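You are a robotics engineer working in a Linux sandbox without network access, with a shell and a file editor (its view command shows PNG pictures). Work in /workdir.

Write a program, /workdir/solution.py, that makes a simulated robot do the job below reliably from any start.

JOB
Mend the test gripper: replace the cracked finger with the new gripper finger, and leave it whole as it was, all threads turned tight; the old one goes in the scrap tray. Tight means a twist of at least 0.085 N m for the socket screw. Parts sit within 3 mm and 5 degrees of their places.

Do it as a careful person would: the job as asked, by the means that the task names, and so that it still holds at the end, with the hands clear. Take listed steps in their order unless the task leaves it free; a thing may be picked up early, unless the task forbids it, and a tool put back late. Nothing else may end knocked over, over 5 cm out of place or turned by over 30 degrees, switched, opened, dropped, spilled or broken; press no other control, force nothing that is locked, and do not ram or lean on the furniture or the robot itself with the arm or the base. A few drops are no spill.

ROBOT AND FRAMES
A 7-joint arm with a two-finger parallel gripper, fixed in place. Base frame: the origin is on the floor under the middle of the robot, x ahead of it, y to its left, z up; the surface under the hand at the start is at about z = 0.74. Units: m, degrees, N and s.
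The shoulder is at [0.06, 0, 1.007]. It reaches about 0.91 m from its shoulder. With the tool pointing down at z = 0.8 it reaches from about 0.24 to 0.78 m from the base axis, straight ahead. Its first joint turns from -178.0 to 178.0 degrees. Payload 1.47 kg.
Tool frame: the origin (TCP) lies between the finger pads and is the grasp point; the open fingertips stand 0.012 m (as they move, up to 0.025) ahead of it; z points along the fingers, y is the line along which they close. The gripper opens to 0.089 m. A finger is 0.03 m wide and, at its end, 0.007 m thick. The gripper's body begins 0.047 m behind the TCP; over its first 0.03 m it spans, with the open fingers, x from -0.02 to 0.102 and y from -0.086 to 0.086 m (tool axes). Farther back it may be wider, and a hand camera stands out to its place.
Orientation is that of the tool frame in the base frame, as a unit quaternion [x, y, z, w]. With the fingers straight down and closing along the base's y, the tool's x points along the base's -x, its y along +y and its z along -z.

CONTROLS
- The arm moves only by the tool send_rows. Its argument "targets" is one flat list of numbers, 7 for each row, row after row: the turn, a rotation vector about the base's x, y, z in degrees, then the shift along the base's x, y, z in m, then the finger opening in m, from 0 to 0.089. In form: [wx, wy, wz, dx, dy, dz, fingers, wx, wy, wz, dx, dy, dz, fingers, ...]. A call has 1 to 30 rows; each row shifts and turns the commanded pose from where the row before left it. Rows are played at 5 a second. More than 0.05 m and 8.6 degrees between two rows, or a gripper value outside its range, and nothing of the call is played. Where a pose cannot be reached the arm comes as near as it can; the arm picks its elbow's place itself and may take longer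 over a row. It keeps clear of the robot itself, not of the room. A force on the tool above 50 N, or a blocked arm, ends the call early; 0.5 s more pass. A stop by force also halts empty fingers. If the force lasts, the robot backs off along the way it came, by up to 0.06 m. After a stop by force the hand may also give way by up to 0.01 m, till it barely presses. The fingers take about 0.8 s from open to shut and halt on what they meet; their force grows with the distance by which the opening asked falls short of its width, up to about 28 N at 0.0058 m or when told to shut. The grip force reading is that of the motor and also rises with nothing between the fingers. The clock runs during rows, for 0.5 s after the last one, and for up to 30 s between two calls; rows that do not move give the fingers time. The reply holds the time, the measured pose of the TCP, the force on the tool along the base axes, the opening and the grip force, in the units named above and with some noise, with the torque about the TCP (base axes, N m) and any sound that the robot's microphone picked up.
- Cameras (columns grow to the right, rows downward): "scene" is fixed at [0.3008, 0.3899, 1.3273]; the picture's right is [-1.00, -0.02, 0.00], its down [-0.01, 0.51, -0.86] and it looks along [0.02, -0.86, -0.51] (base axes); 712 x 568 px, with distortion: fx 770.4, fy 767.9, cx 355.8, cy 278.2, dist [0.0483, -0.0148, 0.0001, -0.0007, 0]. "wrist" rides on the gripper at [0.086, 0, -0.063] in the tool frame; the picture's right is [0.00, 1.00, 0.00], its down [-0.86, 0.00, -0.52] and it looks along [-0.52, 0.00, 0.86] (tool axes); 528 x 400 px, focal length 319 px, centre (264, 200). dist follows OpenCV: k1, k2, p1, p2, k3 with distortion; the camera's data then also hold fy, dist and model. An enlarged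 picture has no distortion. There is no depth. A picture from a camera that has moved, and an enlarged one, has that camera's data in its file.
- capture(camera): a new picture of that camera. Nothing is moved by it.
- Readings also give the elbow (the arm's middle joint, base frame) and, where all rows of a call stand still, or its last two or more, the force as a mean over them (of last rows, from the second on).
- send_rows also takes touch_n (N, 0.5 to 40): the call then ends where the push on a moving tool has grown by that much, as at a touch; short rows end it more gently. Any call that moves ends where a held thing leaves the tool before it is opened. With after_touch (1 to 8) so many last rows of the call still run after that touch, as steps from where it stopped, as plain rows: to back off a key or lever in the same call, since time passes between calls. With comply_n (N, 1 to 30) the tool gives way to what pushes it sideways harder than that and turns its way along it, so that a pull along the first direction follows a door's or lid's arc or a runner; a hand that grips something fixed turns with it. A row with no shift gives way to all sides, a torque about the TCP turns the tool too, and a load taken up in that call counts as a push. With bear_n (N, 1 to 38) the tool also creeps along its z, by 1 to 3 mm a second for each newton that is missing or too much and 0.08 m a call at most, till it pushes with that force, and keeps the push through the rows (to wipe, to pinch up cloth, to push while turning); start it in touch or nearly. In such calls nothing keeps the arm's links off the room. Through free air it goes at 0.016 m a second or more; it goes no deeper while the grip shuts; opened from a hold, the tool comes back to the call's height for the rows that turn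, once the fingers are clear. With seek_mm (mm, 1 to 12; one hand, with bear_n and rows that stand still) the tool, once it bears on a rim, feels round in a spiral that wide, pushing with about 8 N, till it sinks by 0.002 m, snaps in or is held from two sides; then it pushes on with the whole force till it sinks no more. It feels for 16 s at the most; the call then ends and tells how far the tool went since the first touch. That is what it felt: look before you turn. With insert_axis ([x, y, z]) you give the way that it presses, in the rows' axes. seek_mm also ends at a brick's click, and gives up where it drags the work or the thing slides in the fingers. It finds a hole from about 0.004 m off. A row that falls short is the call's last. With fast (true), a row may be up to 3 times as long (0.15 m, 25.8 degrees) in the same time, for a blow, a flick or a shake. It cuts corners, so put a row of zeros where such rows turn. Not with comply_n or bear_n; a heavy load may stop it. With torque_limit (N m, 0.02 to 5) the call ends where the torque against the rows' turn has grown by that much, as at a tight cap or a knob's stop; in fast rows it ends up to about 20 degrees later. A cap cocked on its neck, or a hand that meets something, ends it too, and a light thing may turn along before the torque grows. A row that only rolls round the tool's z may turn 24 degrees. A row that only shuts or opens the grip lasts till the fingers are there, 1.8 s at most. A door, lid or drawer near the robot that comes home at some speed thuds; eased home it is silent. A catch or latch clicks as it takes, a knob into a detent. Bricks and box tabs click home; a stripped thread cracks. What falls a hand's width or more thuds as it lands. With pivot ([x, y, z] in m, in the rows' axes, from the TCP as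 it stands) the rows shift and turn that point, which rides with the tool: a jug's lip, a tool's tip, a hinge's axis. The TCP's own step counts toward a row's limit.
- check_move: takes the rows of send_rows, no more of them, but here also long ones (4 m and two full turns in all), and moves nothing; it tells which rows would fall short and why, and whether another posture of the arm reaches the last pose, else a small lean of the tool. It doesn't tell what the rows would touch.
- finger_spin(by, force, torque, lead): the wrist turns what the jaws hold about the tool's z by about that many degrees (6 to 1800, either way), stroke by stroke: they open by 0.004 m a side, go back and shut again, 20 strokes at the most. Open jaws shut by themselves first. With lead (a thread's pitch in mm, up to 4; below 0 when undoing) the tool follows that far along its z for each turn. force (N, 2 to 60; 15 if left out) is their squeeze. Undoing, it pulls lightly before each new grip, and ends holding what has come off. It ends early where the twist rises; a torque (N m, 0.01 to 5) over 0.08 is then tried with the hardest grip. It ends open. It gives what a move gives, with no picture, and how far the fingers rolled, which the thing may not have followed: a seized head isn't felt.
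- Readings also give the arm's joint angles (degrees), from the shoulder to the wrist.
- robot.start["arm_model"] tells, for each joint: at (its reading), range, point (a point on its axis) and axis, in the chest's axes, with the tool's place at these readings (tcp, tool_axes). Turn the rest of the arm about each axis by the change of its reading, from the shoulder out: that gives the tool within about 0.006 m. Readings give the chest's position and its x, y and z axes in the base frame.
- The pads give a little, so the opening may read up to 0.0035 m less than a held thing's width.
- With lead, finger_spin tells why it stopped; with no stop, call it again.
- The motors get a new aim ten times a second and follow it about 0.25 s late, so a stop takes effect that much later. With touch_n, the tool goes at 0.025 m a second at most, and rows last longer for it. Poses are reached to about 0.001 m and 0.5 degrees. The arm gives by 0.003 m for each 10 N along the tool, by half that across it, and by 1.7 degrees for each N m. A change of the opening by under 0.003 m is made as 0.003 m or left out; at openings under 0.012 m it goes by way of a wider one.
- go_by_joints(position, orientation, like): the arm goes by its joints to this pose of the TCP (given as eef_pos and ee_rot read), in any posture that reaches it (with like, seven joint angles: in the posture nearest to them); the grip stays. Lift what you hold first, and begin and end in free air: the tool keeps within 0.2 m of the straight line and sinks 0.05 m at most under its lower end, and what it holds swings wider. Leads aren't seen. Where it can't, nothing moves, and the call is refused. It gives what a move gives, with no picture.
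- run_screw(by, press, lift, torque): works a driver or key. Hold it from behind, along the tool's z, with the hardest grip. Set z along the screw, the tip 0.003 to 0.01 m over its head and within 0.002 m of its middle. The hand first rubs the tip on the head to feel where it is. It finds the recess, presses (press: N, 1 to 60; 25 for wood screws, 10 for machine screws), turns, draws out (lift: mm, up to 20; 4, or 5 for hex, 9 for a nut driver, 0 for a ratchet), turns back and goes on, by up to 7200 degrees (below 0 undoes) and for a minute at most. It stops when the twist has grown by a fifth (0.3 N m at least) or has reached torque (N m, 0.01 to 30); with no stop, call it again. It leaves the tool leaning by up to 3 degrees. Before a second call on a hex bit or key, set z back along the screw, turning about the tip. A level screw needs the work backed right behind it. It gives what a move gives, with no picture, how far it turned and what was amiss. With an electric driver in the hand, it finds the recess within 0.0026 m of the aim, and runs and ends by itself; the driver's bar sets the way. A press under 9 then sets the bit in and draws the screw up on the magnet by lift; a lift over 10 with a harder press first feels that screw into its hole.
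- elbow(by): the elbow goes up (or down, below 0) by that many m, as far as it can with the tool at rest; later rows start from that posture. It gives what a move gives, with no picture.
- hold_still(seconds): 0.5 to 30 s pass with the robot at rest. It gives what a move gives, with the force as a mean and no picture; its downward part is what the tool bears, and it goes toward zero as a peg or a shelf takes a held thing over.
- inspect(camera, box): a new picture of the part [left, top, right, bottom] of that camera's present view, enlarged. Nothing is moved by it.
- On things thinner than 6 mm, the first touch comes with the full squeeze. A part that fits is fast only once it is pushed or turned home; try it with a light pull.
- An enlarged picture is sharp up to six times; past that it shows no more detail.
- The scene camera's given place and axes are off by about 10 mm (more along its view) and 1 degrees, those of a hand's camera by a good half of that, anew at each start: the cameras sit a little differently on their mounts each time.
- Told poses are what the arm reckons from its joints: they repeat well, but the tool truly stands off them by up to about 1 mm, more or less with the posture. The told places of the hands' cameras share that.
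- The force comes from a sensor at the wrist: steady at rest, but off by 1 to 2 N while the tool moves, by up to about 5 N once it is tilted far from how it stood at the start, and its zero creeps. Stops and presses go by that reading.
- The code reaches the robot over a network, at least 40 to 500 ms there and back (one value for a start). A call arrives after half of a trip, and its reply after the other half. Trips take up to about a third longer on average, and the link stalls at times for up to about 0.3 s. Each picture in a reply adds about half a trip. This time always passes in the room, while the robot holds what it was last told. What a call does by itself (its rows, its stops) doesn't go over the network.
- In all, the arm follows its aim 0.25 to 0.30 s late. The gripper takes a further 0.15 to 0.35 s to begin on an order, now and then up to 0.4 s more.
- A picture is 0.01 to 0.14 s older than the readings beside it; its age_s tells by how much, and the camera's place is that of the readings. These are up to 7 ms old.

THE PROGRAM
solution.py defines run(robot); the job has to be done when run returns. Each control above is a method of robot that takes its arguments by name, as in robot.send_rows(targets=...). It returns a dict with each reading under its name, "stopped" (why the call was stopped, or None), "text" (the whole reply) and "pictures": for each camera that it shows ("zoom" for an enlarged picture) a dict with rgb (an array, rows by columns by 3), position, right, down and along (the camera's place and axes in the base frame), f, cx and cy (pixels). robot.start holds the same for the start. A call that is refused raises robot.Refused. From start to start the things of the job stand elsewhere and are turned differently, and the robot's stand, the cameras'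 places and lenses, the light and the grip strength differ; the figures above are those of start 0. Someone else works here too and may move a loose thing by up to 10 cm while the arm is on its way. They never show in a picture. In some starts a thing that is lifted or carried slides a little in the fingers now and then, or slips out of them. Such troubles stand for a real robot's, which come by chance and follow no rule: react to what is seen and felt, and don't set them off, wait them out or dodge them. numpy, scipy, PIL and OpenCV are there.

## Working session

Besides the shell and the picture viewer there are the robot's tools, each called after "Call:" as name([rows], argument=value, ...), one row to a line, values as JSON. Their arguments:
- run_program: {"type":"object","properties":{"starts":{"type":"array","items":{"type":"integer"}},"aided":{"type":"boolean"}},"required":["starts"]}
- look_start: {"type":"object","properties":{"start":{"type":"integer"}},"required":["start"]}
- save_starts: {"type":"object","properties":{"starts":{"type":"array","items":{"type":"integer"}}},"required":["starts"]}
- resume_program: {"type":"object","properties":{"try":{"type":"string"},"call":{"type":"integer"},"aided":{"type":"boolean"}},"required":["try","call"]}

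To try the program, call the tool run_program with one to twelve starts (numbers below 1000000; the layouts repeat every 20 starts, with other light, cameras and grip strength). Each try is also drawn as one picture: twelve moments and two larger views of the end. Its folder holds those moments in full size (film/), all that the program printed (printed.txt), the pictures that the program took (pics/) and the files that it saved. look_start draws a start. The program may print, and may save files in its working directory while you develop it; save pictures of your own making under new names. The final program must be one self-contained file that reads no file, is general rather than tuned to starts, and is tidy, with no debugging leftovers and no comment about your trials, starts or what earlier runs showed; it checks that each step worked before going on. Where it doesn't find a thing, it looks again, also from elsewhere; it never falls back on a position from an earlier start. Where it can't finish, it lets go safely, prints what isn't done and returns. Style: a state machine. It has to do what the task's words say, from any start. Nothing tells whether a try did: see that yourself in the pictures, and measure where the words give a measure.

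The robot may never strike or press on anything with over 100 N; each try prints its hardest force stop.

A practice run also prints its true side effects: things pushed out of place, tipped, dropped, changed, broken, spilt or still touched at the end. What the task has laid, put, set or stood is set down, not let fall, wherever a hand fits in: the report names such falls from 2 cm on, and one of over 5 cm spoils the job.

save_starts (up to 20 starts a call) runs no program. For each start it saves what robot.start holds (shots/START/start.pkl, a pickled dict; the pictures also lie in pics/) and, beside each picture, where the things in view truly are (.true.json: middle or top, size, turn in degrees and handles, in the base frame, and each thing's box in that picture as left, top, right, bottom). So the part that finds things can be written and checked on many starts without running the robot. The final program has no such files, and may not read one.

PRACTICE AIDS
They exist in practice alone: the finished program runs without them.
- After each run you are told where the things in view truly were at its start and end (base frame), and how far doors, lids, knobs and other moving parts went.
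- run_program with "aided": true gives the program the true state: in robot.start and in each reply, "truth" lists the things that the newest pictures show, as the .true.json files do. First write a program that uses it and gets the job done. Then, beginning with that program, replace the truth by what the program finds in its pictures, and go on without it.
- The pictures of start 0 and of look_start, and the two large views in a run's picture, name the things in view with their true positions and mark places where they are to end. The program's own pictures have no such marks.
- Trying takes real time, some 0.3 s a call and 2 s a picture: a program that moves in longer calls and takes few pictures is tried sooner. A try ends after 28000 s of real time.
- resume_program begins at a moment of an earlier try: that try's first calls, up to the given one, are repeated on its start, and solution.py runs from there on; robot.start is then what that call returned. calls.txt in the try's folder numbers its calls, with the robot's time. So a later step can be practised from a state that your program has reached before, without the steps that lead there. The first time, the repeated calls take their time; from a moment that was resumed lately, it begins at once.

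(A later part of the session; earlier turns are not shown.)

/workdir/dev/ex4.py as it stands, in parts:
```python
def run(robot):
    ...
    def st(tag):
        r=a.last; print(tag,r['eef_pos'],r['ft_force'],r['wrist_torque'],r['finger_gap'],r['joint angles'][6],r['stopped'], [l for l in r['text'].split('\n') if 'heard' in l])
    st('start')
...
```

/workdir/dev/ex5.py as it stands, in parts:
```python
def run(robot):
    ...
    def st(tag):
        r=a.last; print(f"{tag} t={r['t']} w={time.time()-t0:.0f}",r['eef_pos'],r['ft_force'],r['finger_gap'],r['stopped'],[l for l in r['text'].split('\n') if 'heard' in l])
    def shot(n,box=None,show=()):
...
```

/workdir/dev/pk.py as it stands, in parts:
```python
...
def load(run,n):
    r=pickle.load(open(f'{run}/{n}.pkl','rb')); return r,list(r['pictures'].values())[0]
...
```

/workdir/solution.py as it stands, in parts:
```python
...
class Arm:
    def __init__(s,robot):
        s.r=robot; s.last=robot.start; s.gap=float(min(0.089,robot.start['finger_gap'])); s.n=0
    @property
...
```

View /workdir/dev/m.png

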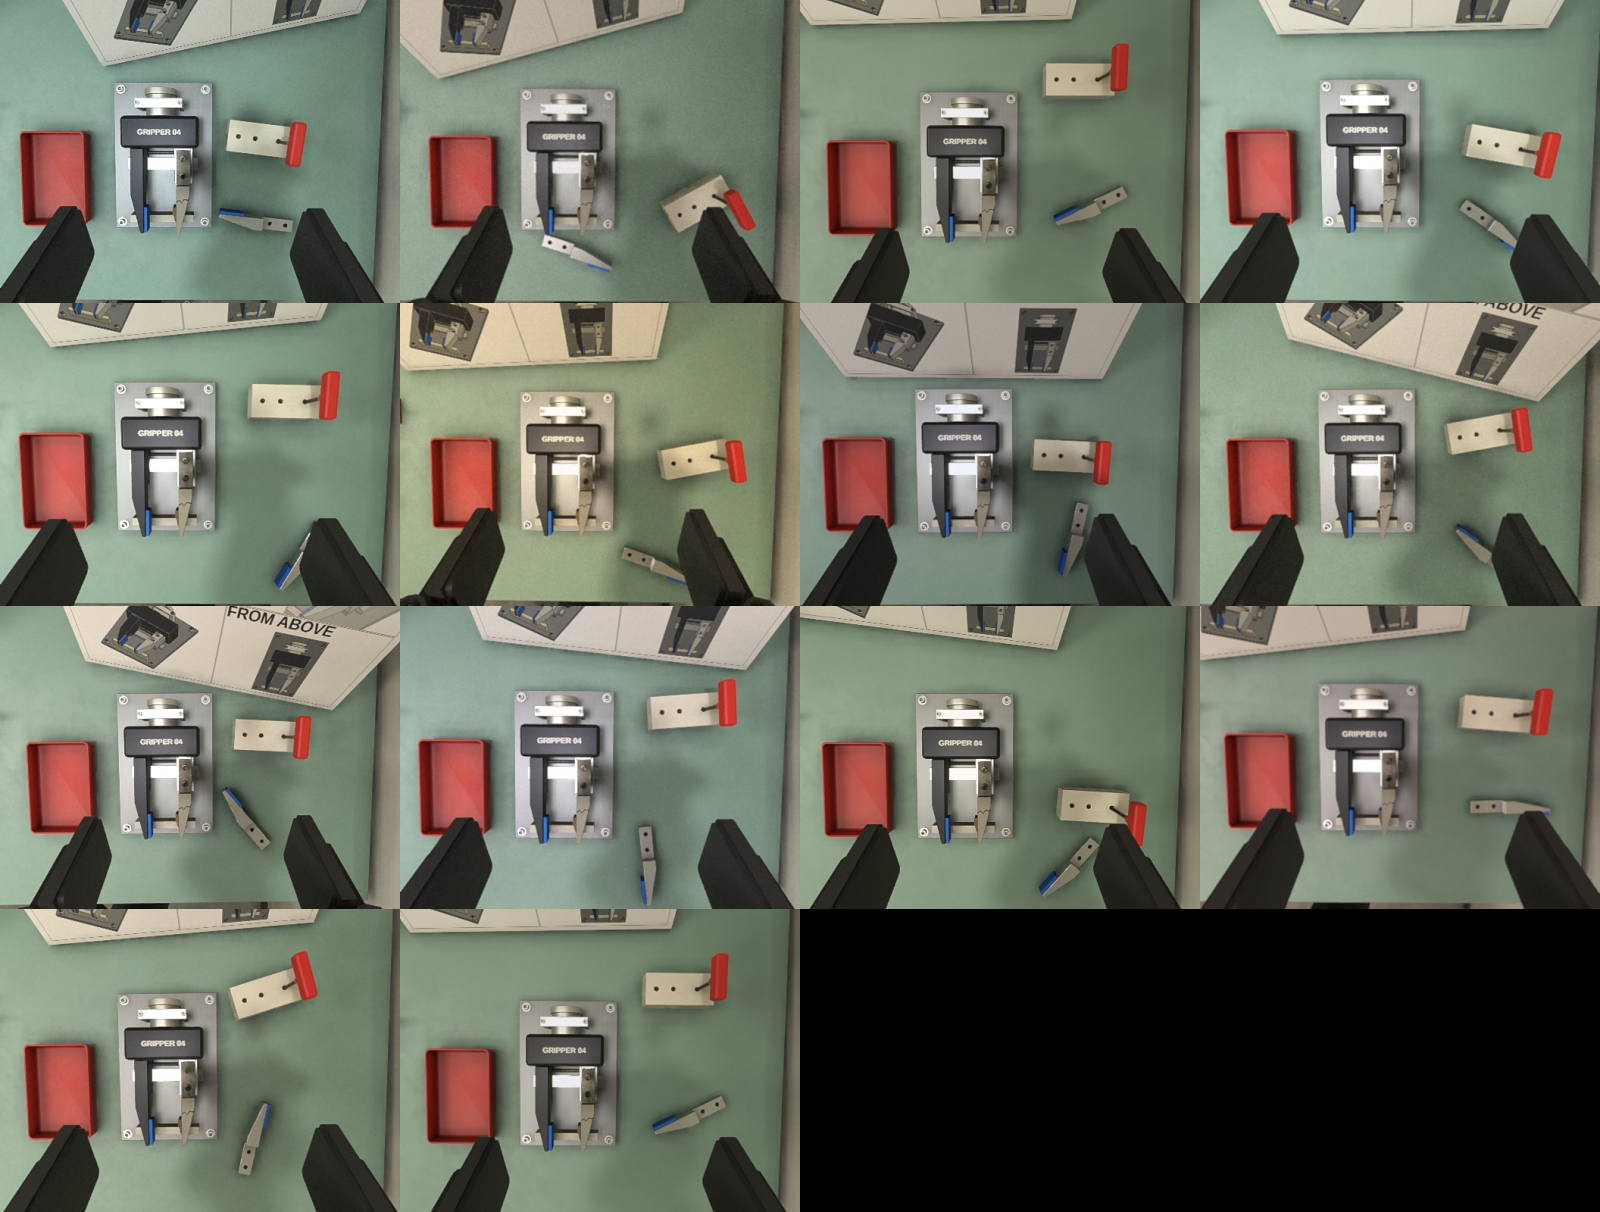

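```bash
cd /workdir; python3 - <<'E'
import json,numpy as np,glob
from scipy.spatial.transform import Rotation as Rot
for R in ('runs/007_start23','runs/007_start29'):
    L=[json.loads(l) for l in open(R+'/log.jsonl')]
    cmd=None;n=0
    for e in L:
        r=e['reply']
        if e['call']=='go_by_joints': cmd=np.array(e['args']['position']); Rc=Rot.from_quat(e['args']['orientation']); print('jump',np.round((np.array(r['eef_pos'])-cmd)*1000,1))
        elif e['call']=='send_rows' and cmd is not None:
            T=np.array(e['args']['targets']).reshape(-1,7); cmd=cmd+T[:,3:6].sum(0)
            for t in T: Rc=Rot.from_rotvec(t[:3],degrees=True)*Rc
            print(f"{e['tag']:7s} n={len(T):2d} last={np.linalg.norm(T[-1,3:6])*1000:5.1f}mm {np.linalg.norm(T[-1,:3]):4.1f}deg err",np.round((np.array(r['eef_pos'])-cmd)*1000,1),np.round((Rot.from_quat(r['ee_rot'])*Rc.inv()).as_rotvec(degrees=True),1),r['stopped'] or '')
            n+=1
            if r['stopped']: cmd=np.array(r['eef_pos'])
            if n>48: break
E
```

```text
jump [ 0.  -0.5  0.2]
        n= 4 last= 11.8mm  7.0deg err [-0.1 -0.1  0.1] [0.1 0.3 0.1] 
        n= 4 last= 33.3mm  7.0deg err [-0.9 -0.4 -0.5] [-0.  -0.   0.1] 
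        n=10 last=  0.1mm  7.5deg err [ 0.2 -0.7  0.2] [0.  0.1 0.4] 
        n=19 last=  0.1mm  7.9deg err [-0.6 -0.9  0.2] [-0.  -0.1 -0.4] 
        n=10 last=  8.3mm  7.6deg err [-0.  -0.6  1. ] [-0.1 -0.4  0.2] 
        n= 3 last= 33.2mm  0.2deg err [-0.3 -0.1  1. ] [-0.  -0.1  0.1] 
        n= 4 last= 19.5mm  7.0deg err [-0.3  0.2  0.9] [0.2 0.  0.1] 
        n= 4 last= 19.3mm  7.0deg err [-0.6  0.3  0.5] [ 0.2 -0.3 -0.3] 
tiny    n= 1 last=  0.1mm  0.0deg err [-0.6  0.4  0.4] [ 0.  -0.4 -0.3] 
tiny    n= 1 last=  0.1mm  0.0deg err [ 0.4 -0.2  0.5] [ 0.  -0.4 -0.3] 
tiny    n= 1 last=  0.1mm  0.0deg err [ 0.2 -0.1  0.4] [ 0.  -0.4 -0.3] 
tiny    n= 1 last=  0.1mm  0.0deg err [ 0.1 -0.1  0.4] [ 0.  -0.4 -0.3] 
tiny    n= 1 last=  0.1mm  0.0deg err [ 0.  -0.1  0.4] [ 0.  -0.4 -0.3] 
tiny    n= 1 last=  0.1mm  0.0deg err [-0.1 -0.1  0.4] [ 0.  -0.4 -0.3] 
tiny    n= 1 last=  0.0mm  0.0deg err [-0.1 -0.1  0.4] [ 0.  -0.4 -0.3] 
tiny    n= 1 last=  0.0mm  0.0deg err [-0.1 -0.1  0.4] [ 0.  -0.4 -0.3] 
tiny    n= 1 last=  0.0mm  0.0deg err [-0.1 -0.1  0.4] [ 0.  -0.4 -0.3] 
tiny    n= 1 last=  0.5mm  0.0deg err [-0.1 -0.1  0.9] [ 0.  -0.4 -0.3] 
tiny    n= 1 last=  0.5mm  0.0deg err [-0.2 -0.4  0.4] [ 0.  -0.4 -0.3] 
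tiny    n= 1 last=  0.5mm  0.0deg err [-0.2 -0.4  1. ] [ 0.  -0.4 -0.3] 
tiny    n= 1 last=  0.5mm  0.0deg err [-0.3 -0.2  0.4] [ 0.  -0.4 -0.3] 
over    n= 4 last= 33.1mm  0.1deg err [-0.8 -0.1  0.8] [ 0.2 -0.5 -0.3] 
over    n= 9 last=  9.1mm  7.9deg err [-0.3 -0.4  0.3] [ 0.1  0.2 -0.1] 
down    n= 3 last= 16.5mm  0.2deg err [ 0.6 -0.5  0.8] [-0.1 -0.1  0. ] 
shut    n= 1 last=  0.0mm  0.0deg err [0.7 0.3 0.7] [-0.1 -0.1  0. ] 
lift1   n= 1 last=  9.7mm  0.0deg err [ 0.2 -0.7  0.3] [-0.1 -0.1  0. ] 
lift2   n= 2 last= 10.2mm  0.0deg err [-0.4 -0.1  0.6] [-0.1 -0.1  0. ] 
lift3   n= 2 last= 19.9mm  0.0deg err [0.6 0.2 1.2] [-0.1 -0.1  0. ] 
carry1  n= 2 last= 14.9mm  0.0deg err [0.1 0.1 0.9] [-0.1 -0.1  0.2] 
carry2  n= 7 last= 19.2mm  0.0deg err [-0.2  0.5  0.6] [-0.1 -0.1  0.1] 
back    n= 8 last= 20.0mm  0.0deg err [ 0.6  0.3 -0.1] [ 0.1 -0.   0.1] 
lower1  n= 2 last= 19.7mm  0.0deg err [0.2 0.3 0.2] [-0.  -0.2  0.1] 
lower2  n= 2 last= 10.2mm  0.0deg err [1.  0.7 0.1] [-0.1 -0.1  0.1] 
set     n= 2 last=  5.0mm  0.0deg err [0.2 0.3 0.5] [-0.1 -0.1  0.1] 
open    n= 1 last=  0.0mm  0.0deg err [0.4 0.4 0.5] [-0.1 -0.1  0.1] 
up      n= 2 last= 35.0mm  0.0deg err [ 0.3 -0.   0.4] [-0.  -0.2  0.1] 
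over    n= 9 last=  6.8mm  7.9deg err [ 0.6 -0.2  0.6] [-0.1  0.  -0.1] 
over    n= 9 last=  9.1mm  7.9deg err [ 1.4 -0.1 -0.2] [ 0.1 -0.2 -0.2] 
down    n= 3 last= 16.4mm  0.1deg err [ 1.7 -0.2  0.3] [ 0.2 -0.1 -0.4] 
shut    n= 1 last=  0.0mm  0.0deg err [ 1.4 -0.1  0.5] [ 0.2 -0.2 -0.4] 
lift1   n= 1 last=  9.3mm  0.0deg err [ 0.8 -0.3 -0.5] [ 0.2 -0.1 -0.4] 
lift2   n= 2 last= 10.5mm  0.0deg err [ 1.4 -0.1  0.8] [ 0.2 -0.2 -0.4] 
lift3   n= 2 last= 19.4mm  0.0deg err [ 1.3 -0.3  0.5] [ 0.2 -0.2 -0.4] 
carry1  n= 2 last= 15.5mm  0.0deg err [1.1 0.5 0.6] [ 0.2 -0.2 -0.3] 
carry2  n= 7 last= 19.1mm  0.0deg err [1.5 0.3 0.2] [ 0.2 -0.1 -0.4] 
back    n= 9 last= 17.8mm  0.0deg err [ 1.1 -0.3  0.4] [ 0.2 -0.2 -0.4] 
lower1  n= 3 last= 13.4mm  0.0deg err [ 0.8 -0.5 -0.1] [ 0.2 -0.2 -0.4] 
lower2  n= 1 last= 19.5mm  0.0deg err [ 1.8 -0.3  0.4] [ 0.3 -0.2 -0.4] 
set     n= 3 last=  3.5mm  0.0deg err [ 1.  -0.9  0.8] [ 0.2 -0.2 -0.4] 
jump [-0.3 -0.   0.3]
        n= 4 last= 11.8mm  7.0deg err [ 0.1 -0.1  0.8] [-0.2  0.3 -0. ] 
        n= 4 last= 33.5mm  7.0deg err [0.4 0.  1.6] [ 0.  -0.3 -0.2] 
        n=10 last=  0.1mm  7.5deg err [-0.1  0.3 -0.3] [ 0.1 -0.1  0.1] 
        n=19 last=  0.1mm  7.9deg err [ 0.   0.3 -0.8] [-0.1 -0.1 -0.2] 
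        n=10 last=  8.3mm  7.5deg err [0.3 0.6 0.6] [ 0.1 -0.1  0. ] 
        n= 3 last= 33.3mm  0.1deg err [-0.   0.1  0.5] [0.1 0.  0. ] 
        n= 4 last= 19.4mm  7.0deg err [-0.3  0.9  0.7] [0.1 0.1 0.2] 
        n= 4 last= 19.4mm  7.0deg err [ 0.4 -0.5  1. ] [ 0.2 -0.   0.1] 
tiny    n= 1 last=  0.1mm  0.0deg err [0.1 0.3 0.7] [0.1 0.1 0.1] 
tiny    n= 1 last=  0.1mm  0.0deg err [-0.1  0.3  0.7] [0.1 0.1 0.1] 
tiny    n= 1 last=  0.1mm  0.0deg err [-0.2  0.3  0.7] [0.1 0.1 0.1] 
tiny    n= 1 last=  0.1mm  0.0deg err [-0.3  0.3  0.7] [0.1 0.1 0.1] 
tiny    n= 1 last=  0.1mm  0.0deg err [0.9 0.3 0.6] [0.1 0.1 0.1] 
tiny    n= 1 last=  0.1mm  0.0deg err [0.7 0.3 0.7] [0.1 0.1 0.1] 
tiny    n= 1 last=  0.0mm  0.0deg err [0.7 0.3 0.7] [0.1 0.1 0.1] 
tiny    n= 1 last=  0.0mm  0.0deg err [0.7 0.3 0.7] [0.1 0.1 0.1] 
tiny    n= 1 last=  0.0mm  0.0deg err [0.7 0.3 0.7] [0.1 0.1 0.1] 
tiny    n= 1 last=  0.5mm  0.0deg err [0.6 0.3 0.1] [0.1 0.1 0.1] 
tiny    n= 1 last=  0.5mm  0.0deg err [0.5 0.3 0.7] [0.1 0.1 0.1] 
tiny    n= 1 last=  0.5mm  0.0deg err [0.6 0.3 0.1] [0.1 0.1 0.1] 
tiny    n= 1 last=  0.5mm  0.0deg err [0.7 0.3 0.7] [0.1 0.1 0.1] 
over    n= 4 last= 34.9mm  0.0deg err [0.  0.4 0.4] [0.2 0.1 0.2] 
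over    n= 7 last= 11.6mm  7.7deg err [1.  0.  0.3] [0.  0.1 0.2] 
down    n= 3 last= 16.6mm  0.1deg err [1.1 0.1 1. ] [ 0.  -0.1  0.2] 
shut    n= 1 last=  0.0mm  0.0deg err [0.8 0.3 0.8] [ 0.  -0.1  0.2] 
lift1   n= 1 last=  9.5mm  0.0deg err [1.  0.4 0.1] [0.  0.1 0.2] 
lift2   n= 2 last= 10.4mm  0.0deg err [0.4 0.4 0.7] [ 0.  -0.1  0.2] 
lift3   n= 2 last= 19.7mm  0.0deg err [0.1 0.3 0.4] [0.  0.1 0.2] 
carry1  n= 2 last= 18.8mm  0.0deg err [ 0.3 -0.5  0.7] [-0.   0.   0.2] 
carry2  n= 8 last= 18.8mm  0.0deg err [0.5 0.1 1.3] [-0.   0.   0.2] 
back    n=10 last= 18.7mm  0.0deg err [ 0.3 -0.5  0.8] [0.  0.1 0.2] 
lower1  n= 2 last= 19.8mm  0.0deg err [0.8 0.3 1.1] [ 0.  -0.1  0.2] 
lower2  n= 2 last= 10.2mm  0.0deg err [ 0.8 -0.3  0.4] [ 0.  -0.1  0.2] 
set     n= 2 last=  4.7mm  0.0deg err [ 0.6 -0.2  0.7] [ 0.  -0.1  0.2] 
open    n= 1 last=  0.0mm  0.0deg err [ 0.7 -0.6  0.7] [ 0.  -0.1  0.2] 
up      n= 2 last= 35.0mm  0.0deg err [ 0.4 -0.6  0.8] [ 0.  -0.1  0.2] 
over    n= 7 last=  8.8mm  7.7deg err [ 0.8 -0.3  1.6] [ 0.  -0.2 -0.1] 
over    n= 7 last= 11.8mm  7.7deg err [ 1.2 -0.3  0.7] [-0.  -0.1  0.3] 
down    n= 3 last= 16.4mm  0.1deg err [ 1.4 -0.   1.2] [-0.2  0.   0. ] 
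shut    n= 1 last=  0.0mm  0.0deg err [ 1.1 -0.   1. ] [-0.2  0.   0. ] 
lift1   n= 1 last=  9.7mm  0.0deg err [ 0.2  0.1 -0.3] [-0.2  0.   0. ] 
lift2   n= 2 last= 10.7mm  0.0deg err [0.4 0.3 0.3] [-0.2  0.   0. ] 
lift3   n= 2 last= 19.7mm  0.0deg err [ 0.5 -0.4  0.2] [-0.2  0.2  0. ] 
carry1  n= 2 last= 19.2mm  0.0deg err [1.  0.1 0.7] [-0.2  0.   0. ] 
carry2  n= 8 last= 18.6mm  0.0deg err [ 0.4 -0.5  0.2] [-0.2  0.2  0. ] 
back    n=10 last= 18.6mm  0.0deg err [0.3 0.6 0.1] [-0.2  0.2  0. ] 
lower1  n= 2 last= 20.0mm  0.0deg err [0.8 0.3 1. ] [-0.2  0.   0. ] 
lower2  n= 2 last= 10.5mm  0.0deg err [ 1.  -0.2  0.7] [-0.2  0.   0. ] 
set     n= 2 last=  4.9mm  0.0deg err [ 0.7 -0.   0.7] [-0.2  0.   0. ] 
```

```bash
mkdir -p /workdir/src; cd /workdir
cat > src/b_base.py <<'E'

# ---------------------------------------------------------------- geometry

UP = np.array([0.0, 0.0, 1.0])


def unit(v):
    return np.asarray(v, float) / np.linalg.norm(v)


def turn(axis, degrees):
    """Rotation matrix about an axis."""
    return Rotation.from_rotvec(unit(axis) * degrees, degrees=True).as_matrix()


def turn_between(start, end):
    """Rotation vector, in degrees, from one orientation to another."""
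    return Rotation.from_matrix(end @ start.T).as_rotvec(degrees=True)


def heading(v):
    return float(np.degrees(np.arctan2(v[1], v[0])))


def wrap(degrees, period=360.0):
    return (degrees + period / 2) % period - period / 2


def tool_down(yaw, pitch=0.0):
    """Fingers down, tool x heading along yaw; a pitch above 0 swings the fingers towards that heading."""
    return turn(UP, yaw) @ np.diag([1.0, -1.0, -1.0]) @ turn([0, 1, 0], pitch)


class Pose:
    """A place p and an orientation R; called with points of its own frame, it gives them in the outer one."""

    def __init__(self, p, R):
        self.p, self.R = np.array(p, float), np.array(R, float)

    @classmethod
    def flat(cls, p, yaw):
        return cls(p, turn(UP, yaw))

    def __call__(self, *points):
        return np.asarray(points if len(points) == 3 else points[0], float) @ self.R.T + self.p

    def __mul__(self, inner):
        return Pose(self(inner.p), self.R @ inner.R)

    def inverse(self):
        return Pose(-self.p @ self.R, self.R.T)

    def local(self, points):
        return (np.asarray(points, float) - self.p) @ self.R

    def shifted(self, by):
        return Pose(self.p + by, self.R)

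    def nudged(self, six):
        """Turned (radians) and shifted in its own axes."""
        return self * Pose(six[3:6], Rotation.from_rotvec(six[:3]).as_matrix())

    @property
    def yaw(self):
        return heading(self.R[:, 0])


class View:
    """A picture with its camera."""

    def __init__(self, picture, mount_error=np.zeros(6)):
        self.rgb = np.ascontiguousarray(picture["rgb"]).astype(np.float32)
        self.f = float(picture["f"])
        self.centre = np.array([picture["cx"], picture["cy"]], float)
        axes = np.column_stack([picture["right"], picture["down"], picture["along"]])
        self.told = Pose(picture["position"], Rotation.from_matrix(axes).as_matrix())
        self.pose = self.told.nudged(mount_error)

    def project(self, points):
        q = self.pose.local(points)
        return q[..., :2] / np.maximum(q[..., 2:], 1e-3) * self.f + self.centre

    def ray(self, pixels):
        q = (np.asarray(pixels, float) - self.centre) / self.f
        return np.concatenate([q, np.ones(q.shape[:-1] + (1,))], -1) @ self.pose.R.T

    def on_level(self, pixels, z):
        ray = self.ray(pixels)
        return self.pose.p + ray * (z - self.pose.p[2]) / ray[..., 2:]

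    def sample(self, points, image=None):
        return sample(self.rgb if image is None else image, self.project(points))


def sample(image, pixels):
    """Values of an image at a two-dimensional array of pixels."""
    pixels = pixels.astype(np.float32)
    return cv2.remap(image, pixels[..., 0], pixels[..., 1], cv2.INTER_LINEAR, borderMode=cv2.BORDER_CONSTANT)


def level_grid(frame, half, step):
    """Points on a frame's xy plane, laid out as a picture: columns along its x, rows along its y."""
    x, y = (np.arange(-round(h / step), round(h / step) + 1) * step for h in half)
    return frame(np.stack(np.broadcast_arrays(x[None, :], y[:, None], 0.0), -1))


def grey(rgb):
    return rgb @ np.float32([0.3, 0.5, 0.2])


def blur(image, sigma):
    return cv2.GaussianBlur(image, (0, 0), sigma)
E
cat > dev/exlib.py <<'E'
import pickle, json, time
class Logged:
    def __init__(s,robot):
        s._r=robot; s.start=robot.start; s.Refused=robot.Refused; s.f=open('log.jsonl','w'); s.tag=''; s.k=0; s.T={}; s.see(robot.start)
    def see(s,r):
        T={}
        for t in r.get('truth',[]) or []: T.setdefault(t['name'],[]).append(t)
        s.T.update(T)
    def __getattr__(s,name):
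        fn=getattr(s._r,name)
        def call(**k):
            r=fn(**k); s.k+=1; s.see(r)
            d={a:b for a,b in r.items() if a not in('pictures',)}
            s.f.write(json.dumps({'n':s.k,'tag':s.tag,'call':name,'args':k,'reply':d},default=lambda x:np.asarray(x).tolist())+'\n'); s.f.flush()
            return r
        return call
class XArm:
    def __init__(s,robot):
        s.r=robot; s.gap=float(min(0.089,robot.start['finger_gap'])); s.take(robot.start,True); s.cal=np.zeros(6); s.mount=None
    def take(s,r,reset=False):
        s.last=r; s.pose=Pose(r['eef_pos'],Rotation.from_quat(r['ee_rot']).as_matrix())
        if reset or r['stopped'] or np.linalg.norm(s.aim.p-s.pose.p)>0.003: s.aim=s.pose
        else: s.aim=Pose((s.aim.p+s.pose.p)/2,Rotation.from_rotvec(turn_between(s.aim.R,s.pose.R)/2,degrees=True).as_matrix()@s.aim.R)
        return r
    def rows(s,rows,**k):
        r=s.r.send_rows(targets=[float(v) for x in rows for v in x],**k)
        for x in rows: s.aim=Pose(s.aim.p+x[3:6],Rotation.from_rotvec(x[:3],degrees=True).as_matrix()@s.aim.R)
        return s.take(r,any(o in k for o in('bear_n','comply_n','pivot')))
    def move(s,p=None,R=None,gap=None,step=0.04,turn=8.0,**k):
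        p=s.aim.p if p is None else np.array(p,float); R=s.aim.R if R is None else R
        if gap is not None: s.gap=gap
        d=p-s.aim.p; w=turn_between(s.aim.R,R)
        n=int(max(1,np.ceil(np.linalg.norm(d)/step),np.ceil(np.linalg.norm(w)/turn)))
        rows=[[*(w/n),*(d/n),s.gap]]*n
        for i in range(0,n,30):
            s.rows(rows[i:i+30],**k)
            if s.last['stopped']: break
        return s.last
    def grip(s,gap): s.gap=gap; return s.rows([[0,0,0,0,0,0,gap]])
    def roll(s,deg,per=24,dz=0,**k):
        n=int(np.ceil(abs(deg)/per)); z=s.aim.R[:,2]
        return s.rows([[*(z*deg/n),0,0,dz/n,s.gap]]*n,**k)
    def jump(s,p,yaw,pitch=0):
        q1=np.degrees(np.arctan2(p[1],p[0]-0.06))
        s.take(s.r.go_by_joints(position=[float(x) for x in p],orientation=[float(x) for x in Rotation.from_matrix(tool_down(yaw,pitch)).as_quat()],like=[float(q1),0.0,0.0,105.0,0.0,75.0,float(wrap(q1-yaw))]),True)
    def shot(s,name,at=None,size=None,cam='wrist'):
        if at is None: r=s.r.capture(camera=cam)
        else:
            v=View(s.r.start['pictures'][cam],s.cal if cam=='wrist' else np.zeros(6))
            if cam=='wrist':
                st=s.r.start; v.pose=s.pose*Pose(st['eef_pos'],Rotation.from_quat(st['ee_rot']).as_matrix()).inverse()*v.pose
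            H,W=v.rgb.shape[:2]; c=v.project(at); w=np.clip(size/v.pose.local(at)[2]*v.f,W/6,W); h=w*H/W
            l=np.clip(c[0]-w/2,0,W-w); t=np.clip(c[1]-h/2,0,H-h)
            r=s.r.inspect(camera=cam,box=[int(l),int(t),int(l+w),int(t+h)])
        p=list(r['pictures'].values())[0]
        pickle.dump({'pictures':r['pictures'],'truth':r.get('truth'),'tool':(s.pose.p,s.pose.R),'gap':s.last['finger_gap'],'cal':s.cal},open(name+'.pkl','wb'))
        return View(p,s.cal if cam=='wrist' else np.zeros(6))
def true_fixture(T):
    cf=T['cracked finger'][0]; yaw=cf['yaw']+90; f=Pose.flat([*cf['centre'][:2],0],yaw)
    return Pose.flat(f(0.037,-0.003,0),yaw)
E
cat > src/c_cal.py <<'E'

# ---------------------------------------------------------------- the hand camera's mount

def lettering_patch(view, frame, half):
    grid = level_grid(frame, half, PATCH_STEP)
    return blur(grey(view.sample(grid)), 1.5), grid


def fit_mount(views, guess):
    """Finds the hand camera's mounting error from several views of the lettering on the gripper's body.

    Gives the error, the lettering's frame and the worst misfit in m.
    """
    error, frame = np.zeros(6), guess
    marks = np.array([[x, y, 0.0] for x in (-0.003, 0.003) for y in (-0.025, 0.025)])
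    for _ in range(3):
        for view in views:
            view.pose = view.told.nudged(error)
        patch, grid = lettering_patch(views[0], frame, (0.022, 0.046))
        ink = cv2.boxFilter(np.clip(patch - blur(patch, 8), 0, None), -1, (26, 190))[110:-110, 40:-40]
        frame = Pose(grid[110:-110, 40:-40].reshape(-1, 3)[ink.argmax()], frame.R)
        template, _ = lettering_patch(views[0], frame, (0.008, 0.034))
        in_template = marks[:, :2] / PATCH_STEP + (np.array(template.shape[::-1]) - 1) / 2
        seen = []
        for view in views:
            patch, grid = lettering_patch(view, frame, (0.024, 0.050))
            corner = cv2.minMaxLoc(cv2.matchTemplate(patch, template, cv2.TM_CCOEFF_NORMED))[3]
            warp = np.float32([[1, 0, corner[0]], [0, 1, corner[1]]])
            try:
                likeness, warp = cv2.findTransformECC(template, patch, warp, cv2.MOTION_AFFINE, (3, 60, 1e-6), None, 1)
            except cv2.error:
                continue
            if likeness > 0.8:
                found = (in_template @ warp[:, :2].T + warp[:, 2]) * PATCH_STEP
                seen.append((view, view.project(grid[0, 0] + found @ frame.R[:, :2].T)))

        def misfit(x):
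            spots = []
            for view, pixels in seen:
                view.pose = view.told.nudged(x[:6])
                spots.append(view.on_level(pixels, x[6])[:, :2])
            spread = np.array(spots) - np.mean(spots, 0)
            return np.r_[spread.ravel(), 0.3 * (x[6] - guess.p[2]), 0.003 * x[:6]] * 1000

        solved = least_squares(misfit, np.r_[error, frame.p[2]], x_scale=1e-3)
        error = solved.x[:6]
        frame = Pose([*frame.p[:2], solved.x[6]], frame.R)
    worst = np.abs(misfit(solved.x)[:-7]).max() / 1000 if len(seen) >= len(views) - 1 else 1.0
    return error, frame, worst


def circle_scores(patch, radius):
    """For each pixel, how much of a circular edge of that radius (pixels) lies round it."""
    gx, gy = (cv2.Sobel(blur(patch, 1.2), cv2.CV_32F, *d) for d in ((1, 0), (0, 1)))
    size = np.hypot(gx, gy) + 1e-6
    weight = size / (size + np.percentile(size, 85))
    n = int(radius + 4)
    x, y = np.meshgrid(*[np.arange(-n, n + 1.0)] * 2)
    r = np.hypot(x, y) + 1e-6
    ring = np.exp(-0.5 * (r - radius) ** 2)
    ring /= ring.sum()
    return sum(cv2.filter2D(g / size * weight, -1, np.float32(ring * c / r)) for g, c in ((gx, x), (gy, y)))


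def find_circle(view, guess, radius, reach):
    """A dark level disc near the guess: its middle, and how clear it is (0 to 1)."""
    step = radius / 25
    grid = level_grid(Pose(guess, np.eye(3)), [radius * 1.3 + reach] * 2, step)
    score = circle_scores(np.log(grey(view.sample(grid)) + 20), 25)
    score[np.linalg.norm(grid - guess, axis=-1) > reach] = 0
    best = score.max()
    near = np.clip(score - 0.9 * best, 0, None)
    near[np.linalg.norm(grid - grid.reshape(-1, 3)[score.argmax()], axis=-1) > 4 * step] = 0
    return np.tensordot(near, grid, 2) / (near.sum() + 1e-12), float(best)
E
cat > dev/head.py <<'E'
import numpy as np, cv2
from scipy.optimize import least_squares
from scipy.spatial.transform import Rotation
PATCH_STEP=0.0003
E
cat > dev/ex7.py <<'E'
def put(a,target,local,yaw,pitch=0,**k):
    R=tool_down(yaw,pitch); return a.move(target-R@np.array(local,float),R,**k)
def startup(robot):
    a=XArm(robot); F=true_fixture(robot.T); uy=F.yaw
    a.move(F(-0.05,0,1.08)); a.jump(F(-0.03,0,1.08),uy)
    a.move(F(-0.02,-0.04,1.05),tool_down(uy,28)); a.shot('survey')
    L=F(0.052,0.034,0.792); V=[]
    for i,(loc,dy,pit) in enumerate([((0.0,0,0.14),0,30),((0.04,0.03,0.11),35,0),((0,0,0.10),85,0),((0.0,0,0.05),0,0),((0.03,-0.03,0.09),-35,0),((0,0,0.10),-85,0)]):
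        put(a,L,loc,uy+dy,pit); V.append(a.shot(f'cal{i}'))
    a.cal,Lf,worst=fit_mount(V,Pose(L,F.R))
    print('cal',np.round(a.cal*1000,1),'z',round(Lf.p[2],4),'worst',round(worst*1000,2))
    S=[]
    put(a,F(0,0,0.784),(0.086-0.5173*0.15,0,-0.063+0.8558*0.15),uy,31.15); v=a.shot('scr',F(0,0,0.784),0.07)
    for s in(-1,1):
        c,q=find_circle(v,F(s*0.013,0,0.783),0.005,0.004); S.append(c); print('screw',np.round(F.local(c)*1000,2),round(q,2))
    return a,F,S
def tip_in_hand(a,name,zt):
    v=a.shot(name,a.pose(0,0,zt-0.004),0.05); T=a.pose
    frame=T*Pose([0.0025,0,zt],np.column_stack([[0,1,0],[0,0,1],[1,0,0]]))
    g=level_grid(frame,(0.008,0.016),0.0001); im=grey(v.sample(g)); m=im<0.5*np.percentile(im,80)
    n,lab,st,_=cv2.connectedComponentsWithStats(m.astype(np.uint8)); k=np.bincount(lab[5][lab[5]>0]).argmax(); m=lab==k
    w=m.sum(1); end=np.nonzero(w>20)[0].max(); y=np.nonzero(m[end-50:end-20])[1].mean()
    P=T.local(g[end,0]+(g[0,1]-g[0,0])*y); C=T.local(v.pose.p); P=C+(P-C)*(zt-C[2])/(P-C)[2]
    return P-[0.0022,0,0]
def run(robot):
    robot=Logged(robot); a,F,S=startup(robot); uy=F.yaw
    k=robot.T['hex key'][0] if 'hex key' in robot.T else None
    ky=uy+wrap(k['yaw']+90-uy,180); K=np.array([*k['centre'][:2],0.839])
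    for i,(loc,dy,pit) in enumerate([((0.0,0,0.10),0,31),((0,0,0.07),60,0),((0,0,0.07),-60,0),((0,0,0.06),0,0)]):
        put(a,K,loc,ky+dy,pit,gap=0.089); a.shot(f'k{i}'); a.shot(f'kz{i}',K-[0,0,0.03],0.13)
    a.move(K+[0,0,0.03],gap=0.04); a.move(K,step=0.015); a.shot('k4'); a.grip(0); a.shot('k5'); zt=a.pose.p[2]-0.746
    a.move(K+[0,0,0.036],step=0.012); a.shot('k6'); tip=tip_in_hand(a,'k6z',zt); print('tip',np.round(tip*1000,2))
    a.move(K+[0,0,0.06]); put(a,S[0]*[1,1,0]+[0,0,0.805],tip,uy,step=0.025)
    a.shot('k7'); a.shot('sc0',a.pose(0,0,0.04),0.18,'scene')
    a.roll(90); a.shot('sc1',a.pose(0,0,0.04),0.18,'scene'); a.roll(-90)
    top=S[0]*[1,1,0]+[0,0,0.784]
    for i,off in enumerate([(0,0),(0.0007,0),(0,0.0007),(-0.0014,0),(0,-0.0014),(0,0)]):
        robot.tag=f'try{i}'
        put(a,top+F.R@[*off,0.002],tip,uy-40); 
        tp=lambda:np.round((a.pose(tip)-top)@F.R*1000,1)
        a.move(a.aim.p-[0,0,0.007],step=0.001,touch_n=3); t0=tp(); f0=a.last['ft_force']; a.shot(f't{i}',top,0.04)
        a.roll(-75,per=7.5,bear_n=5,torque_limit=0.12); t1=tp(); a.shot(f'u{i}',top,0.04)
        print(i,t0,f0[2],'>',t1,a.last['ft_force'],a.last['wrist_torque'][2],round(a.pose.yaw-uy+40),(a.last['stopped'] or '')[:30])
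        if i<5: a.move(a.pose.p+[0,0,0.007])
    robot.tag='undo'
    for i in range(5):
        a.roll(-8,per=4); print(a.last['wrist_torque'][2],end=' ')
    a.roll(-100); a.shot('v',top,0.04); print(a.last['wrist_torque'],a.last['ft_force'],tp())
    robot.tag='stand'
    a.move(a.aim.p,gap=0.022); a.shot('w0'); a.grip(0.04); a.r.hold_still(seconds=1); a.shot('w1'); a.shot('sc2',a.pose(0,0,0.04),0.18,'scene'); print(robot.T['hex key'][0]['tilt'])
    a.grip(0); a.shot('w2'); print(a.last['ft_force'],a.last['finger_gap'])
E
cat dev/head.py src/b_base.py src/c_cal.py dev/exlib.py dev/ex7.py > solution.py
python3 - <<'E'
exec(open('/workdir/solution.py').read())
import glob
for run in sorted(glob.glob('/workdir/runs/007*'))[:4]:
    r=pickle.load(open(run+'/survey.pkl','rb')); T={}
    for t in r['truth']: T.setdefault(t['name'],[]).append(t)
    F=true_fixture(T); V=[View(list(pickle.load(open(f'{run}/cal{i}.pkl','rb'))['pictures'].values())[0]) for i in (0,1,2,4,5)]
    t=time.time(); e,L,w=fit_mount(V,Pose(F(0.052,0.034,0.792),F.R)); print(np.round(e*1000,1),F.local(L.p),w,time.time()-t)
    for s in(-1,1): c,q=find_circle(V[-1],F(s*0.013,0,0.783),0.005,0.004); print(np.round(F.local(c)*1000,2),q)
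E
```

```text
[ -4.9 -19.    2.7   6.9  -0.5  14.9] [0.0538     0.0325     0.79275913] 0.0003096216242693432 0.1413440704345703
[-10.94   0.85 783.  ] 0.4974867105484009
[ 14.49   1.05 783.  ] 0.42584851384162903
[ 3.3  2.7 -0.9  3.7 -1.5 -9.8] [0.0526    0.0331    0.7910534] 0.00021740097149086646 0.1257481575012207
[-12.6    1.29 783.  ] 0.5244686603546143
[ 13.04   1.34 783.  ] 0.35386064648628235
[11.   5.5 14.4  3.6 -0.8 -0.4] [0.055      0.0379     0.79169096] 0.00019289343048917162 0.15355682373046875
[-10.83   1.03 783.  ] 0.5099081993103027
[ 14.82   0.82 783.  ] 0.2683807611465454
[20.5  1.7 14.3  0.6  1.8  0.5] [0.0532     0.0337     0.79103133] 0.00046451813782022455 0.12712836265563965
[-11.89   1.5  783.  ] 0.5468891859054565
[ 13.51   1.38 783.  ] 0.3951346278190613
```

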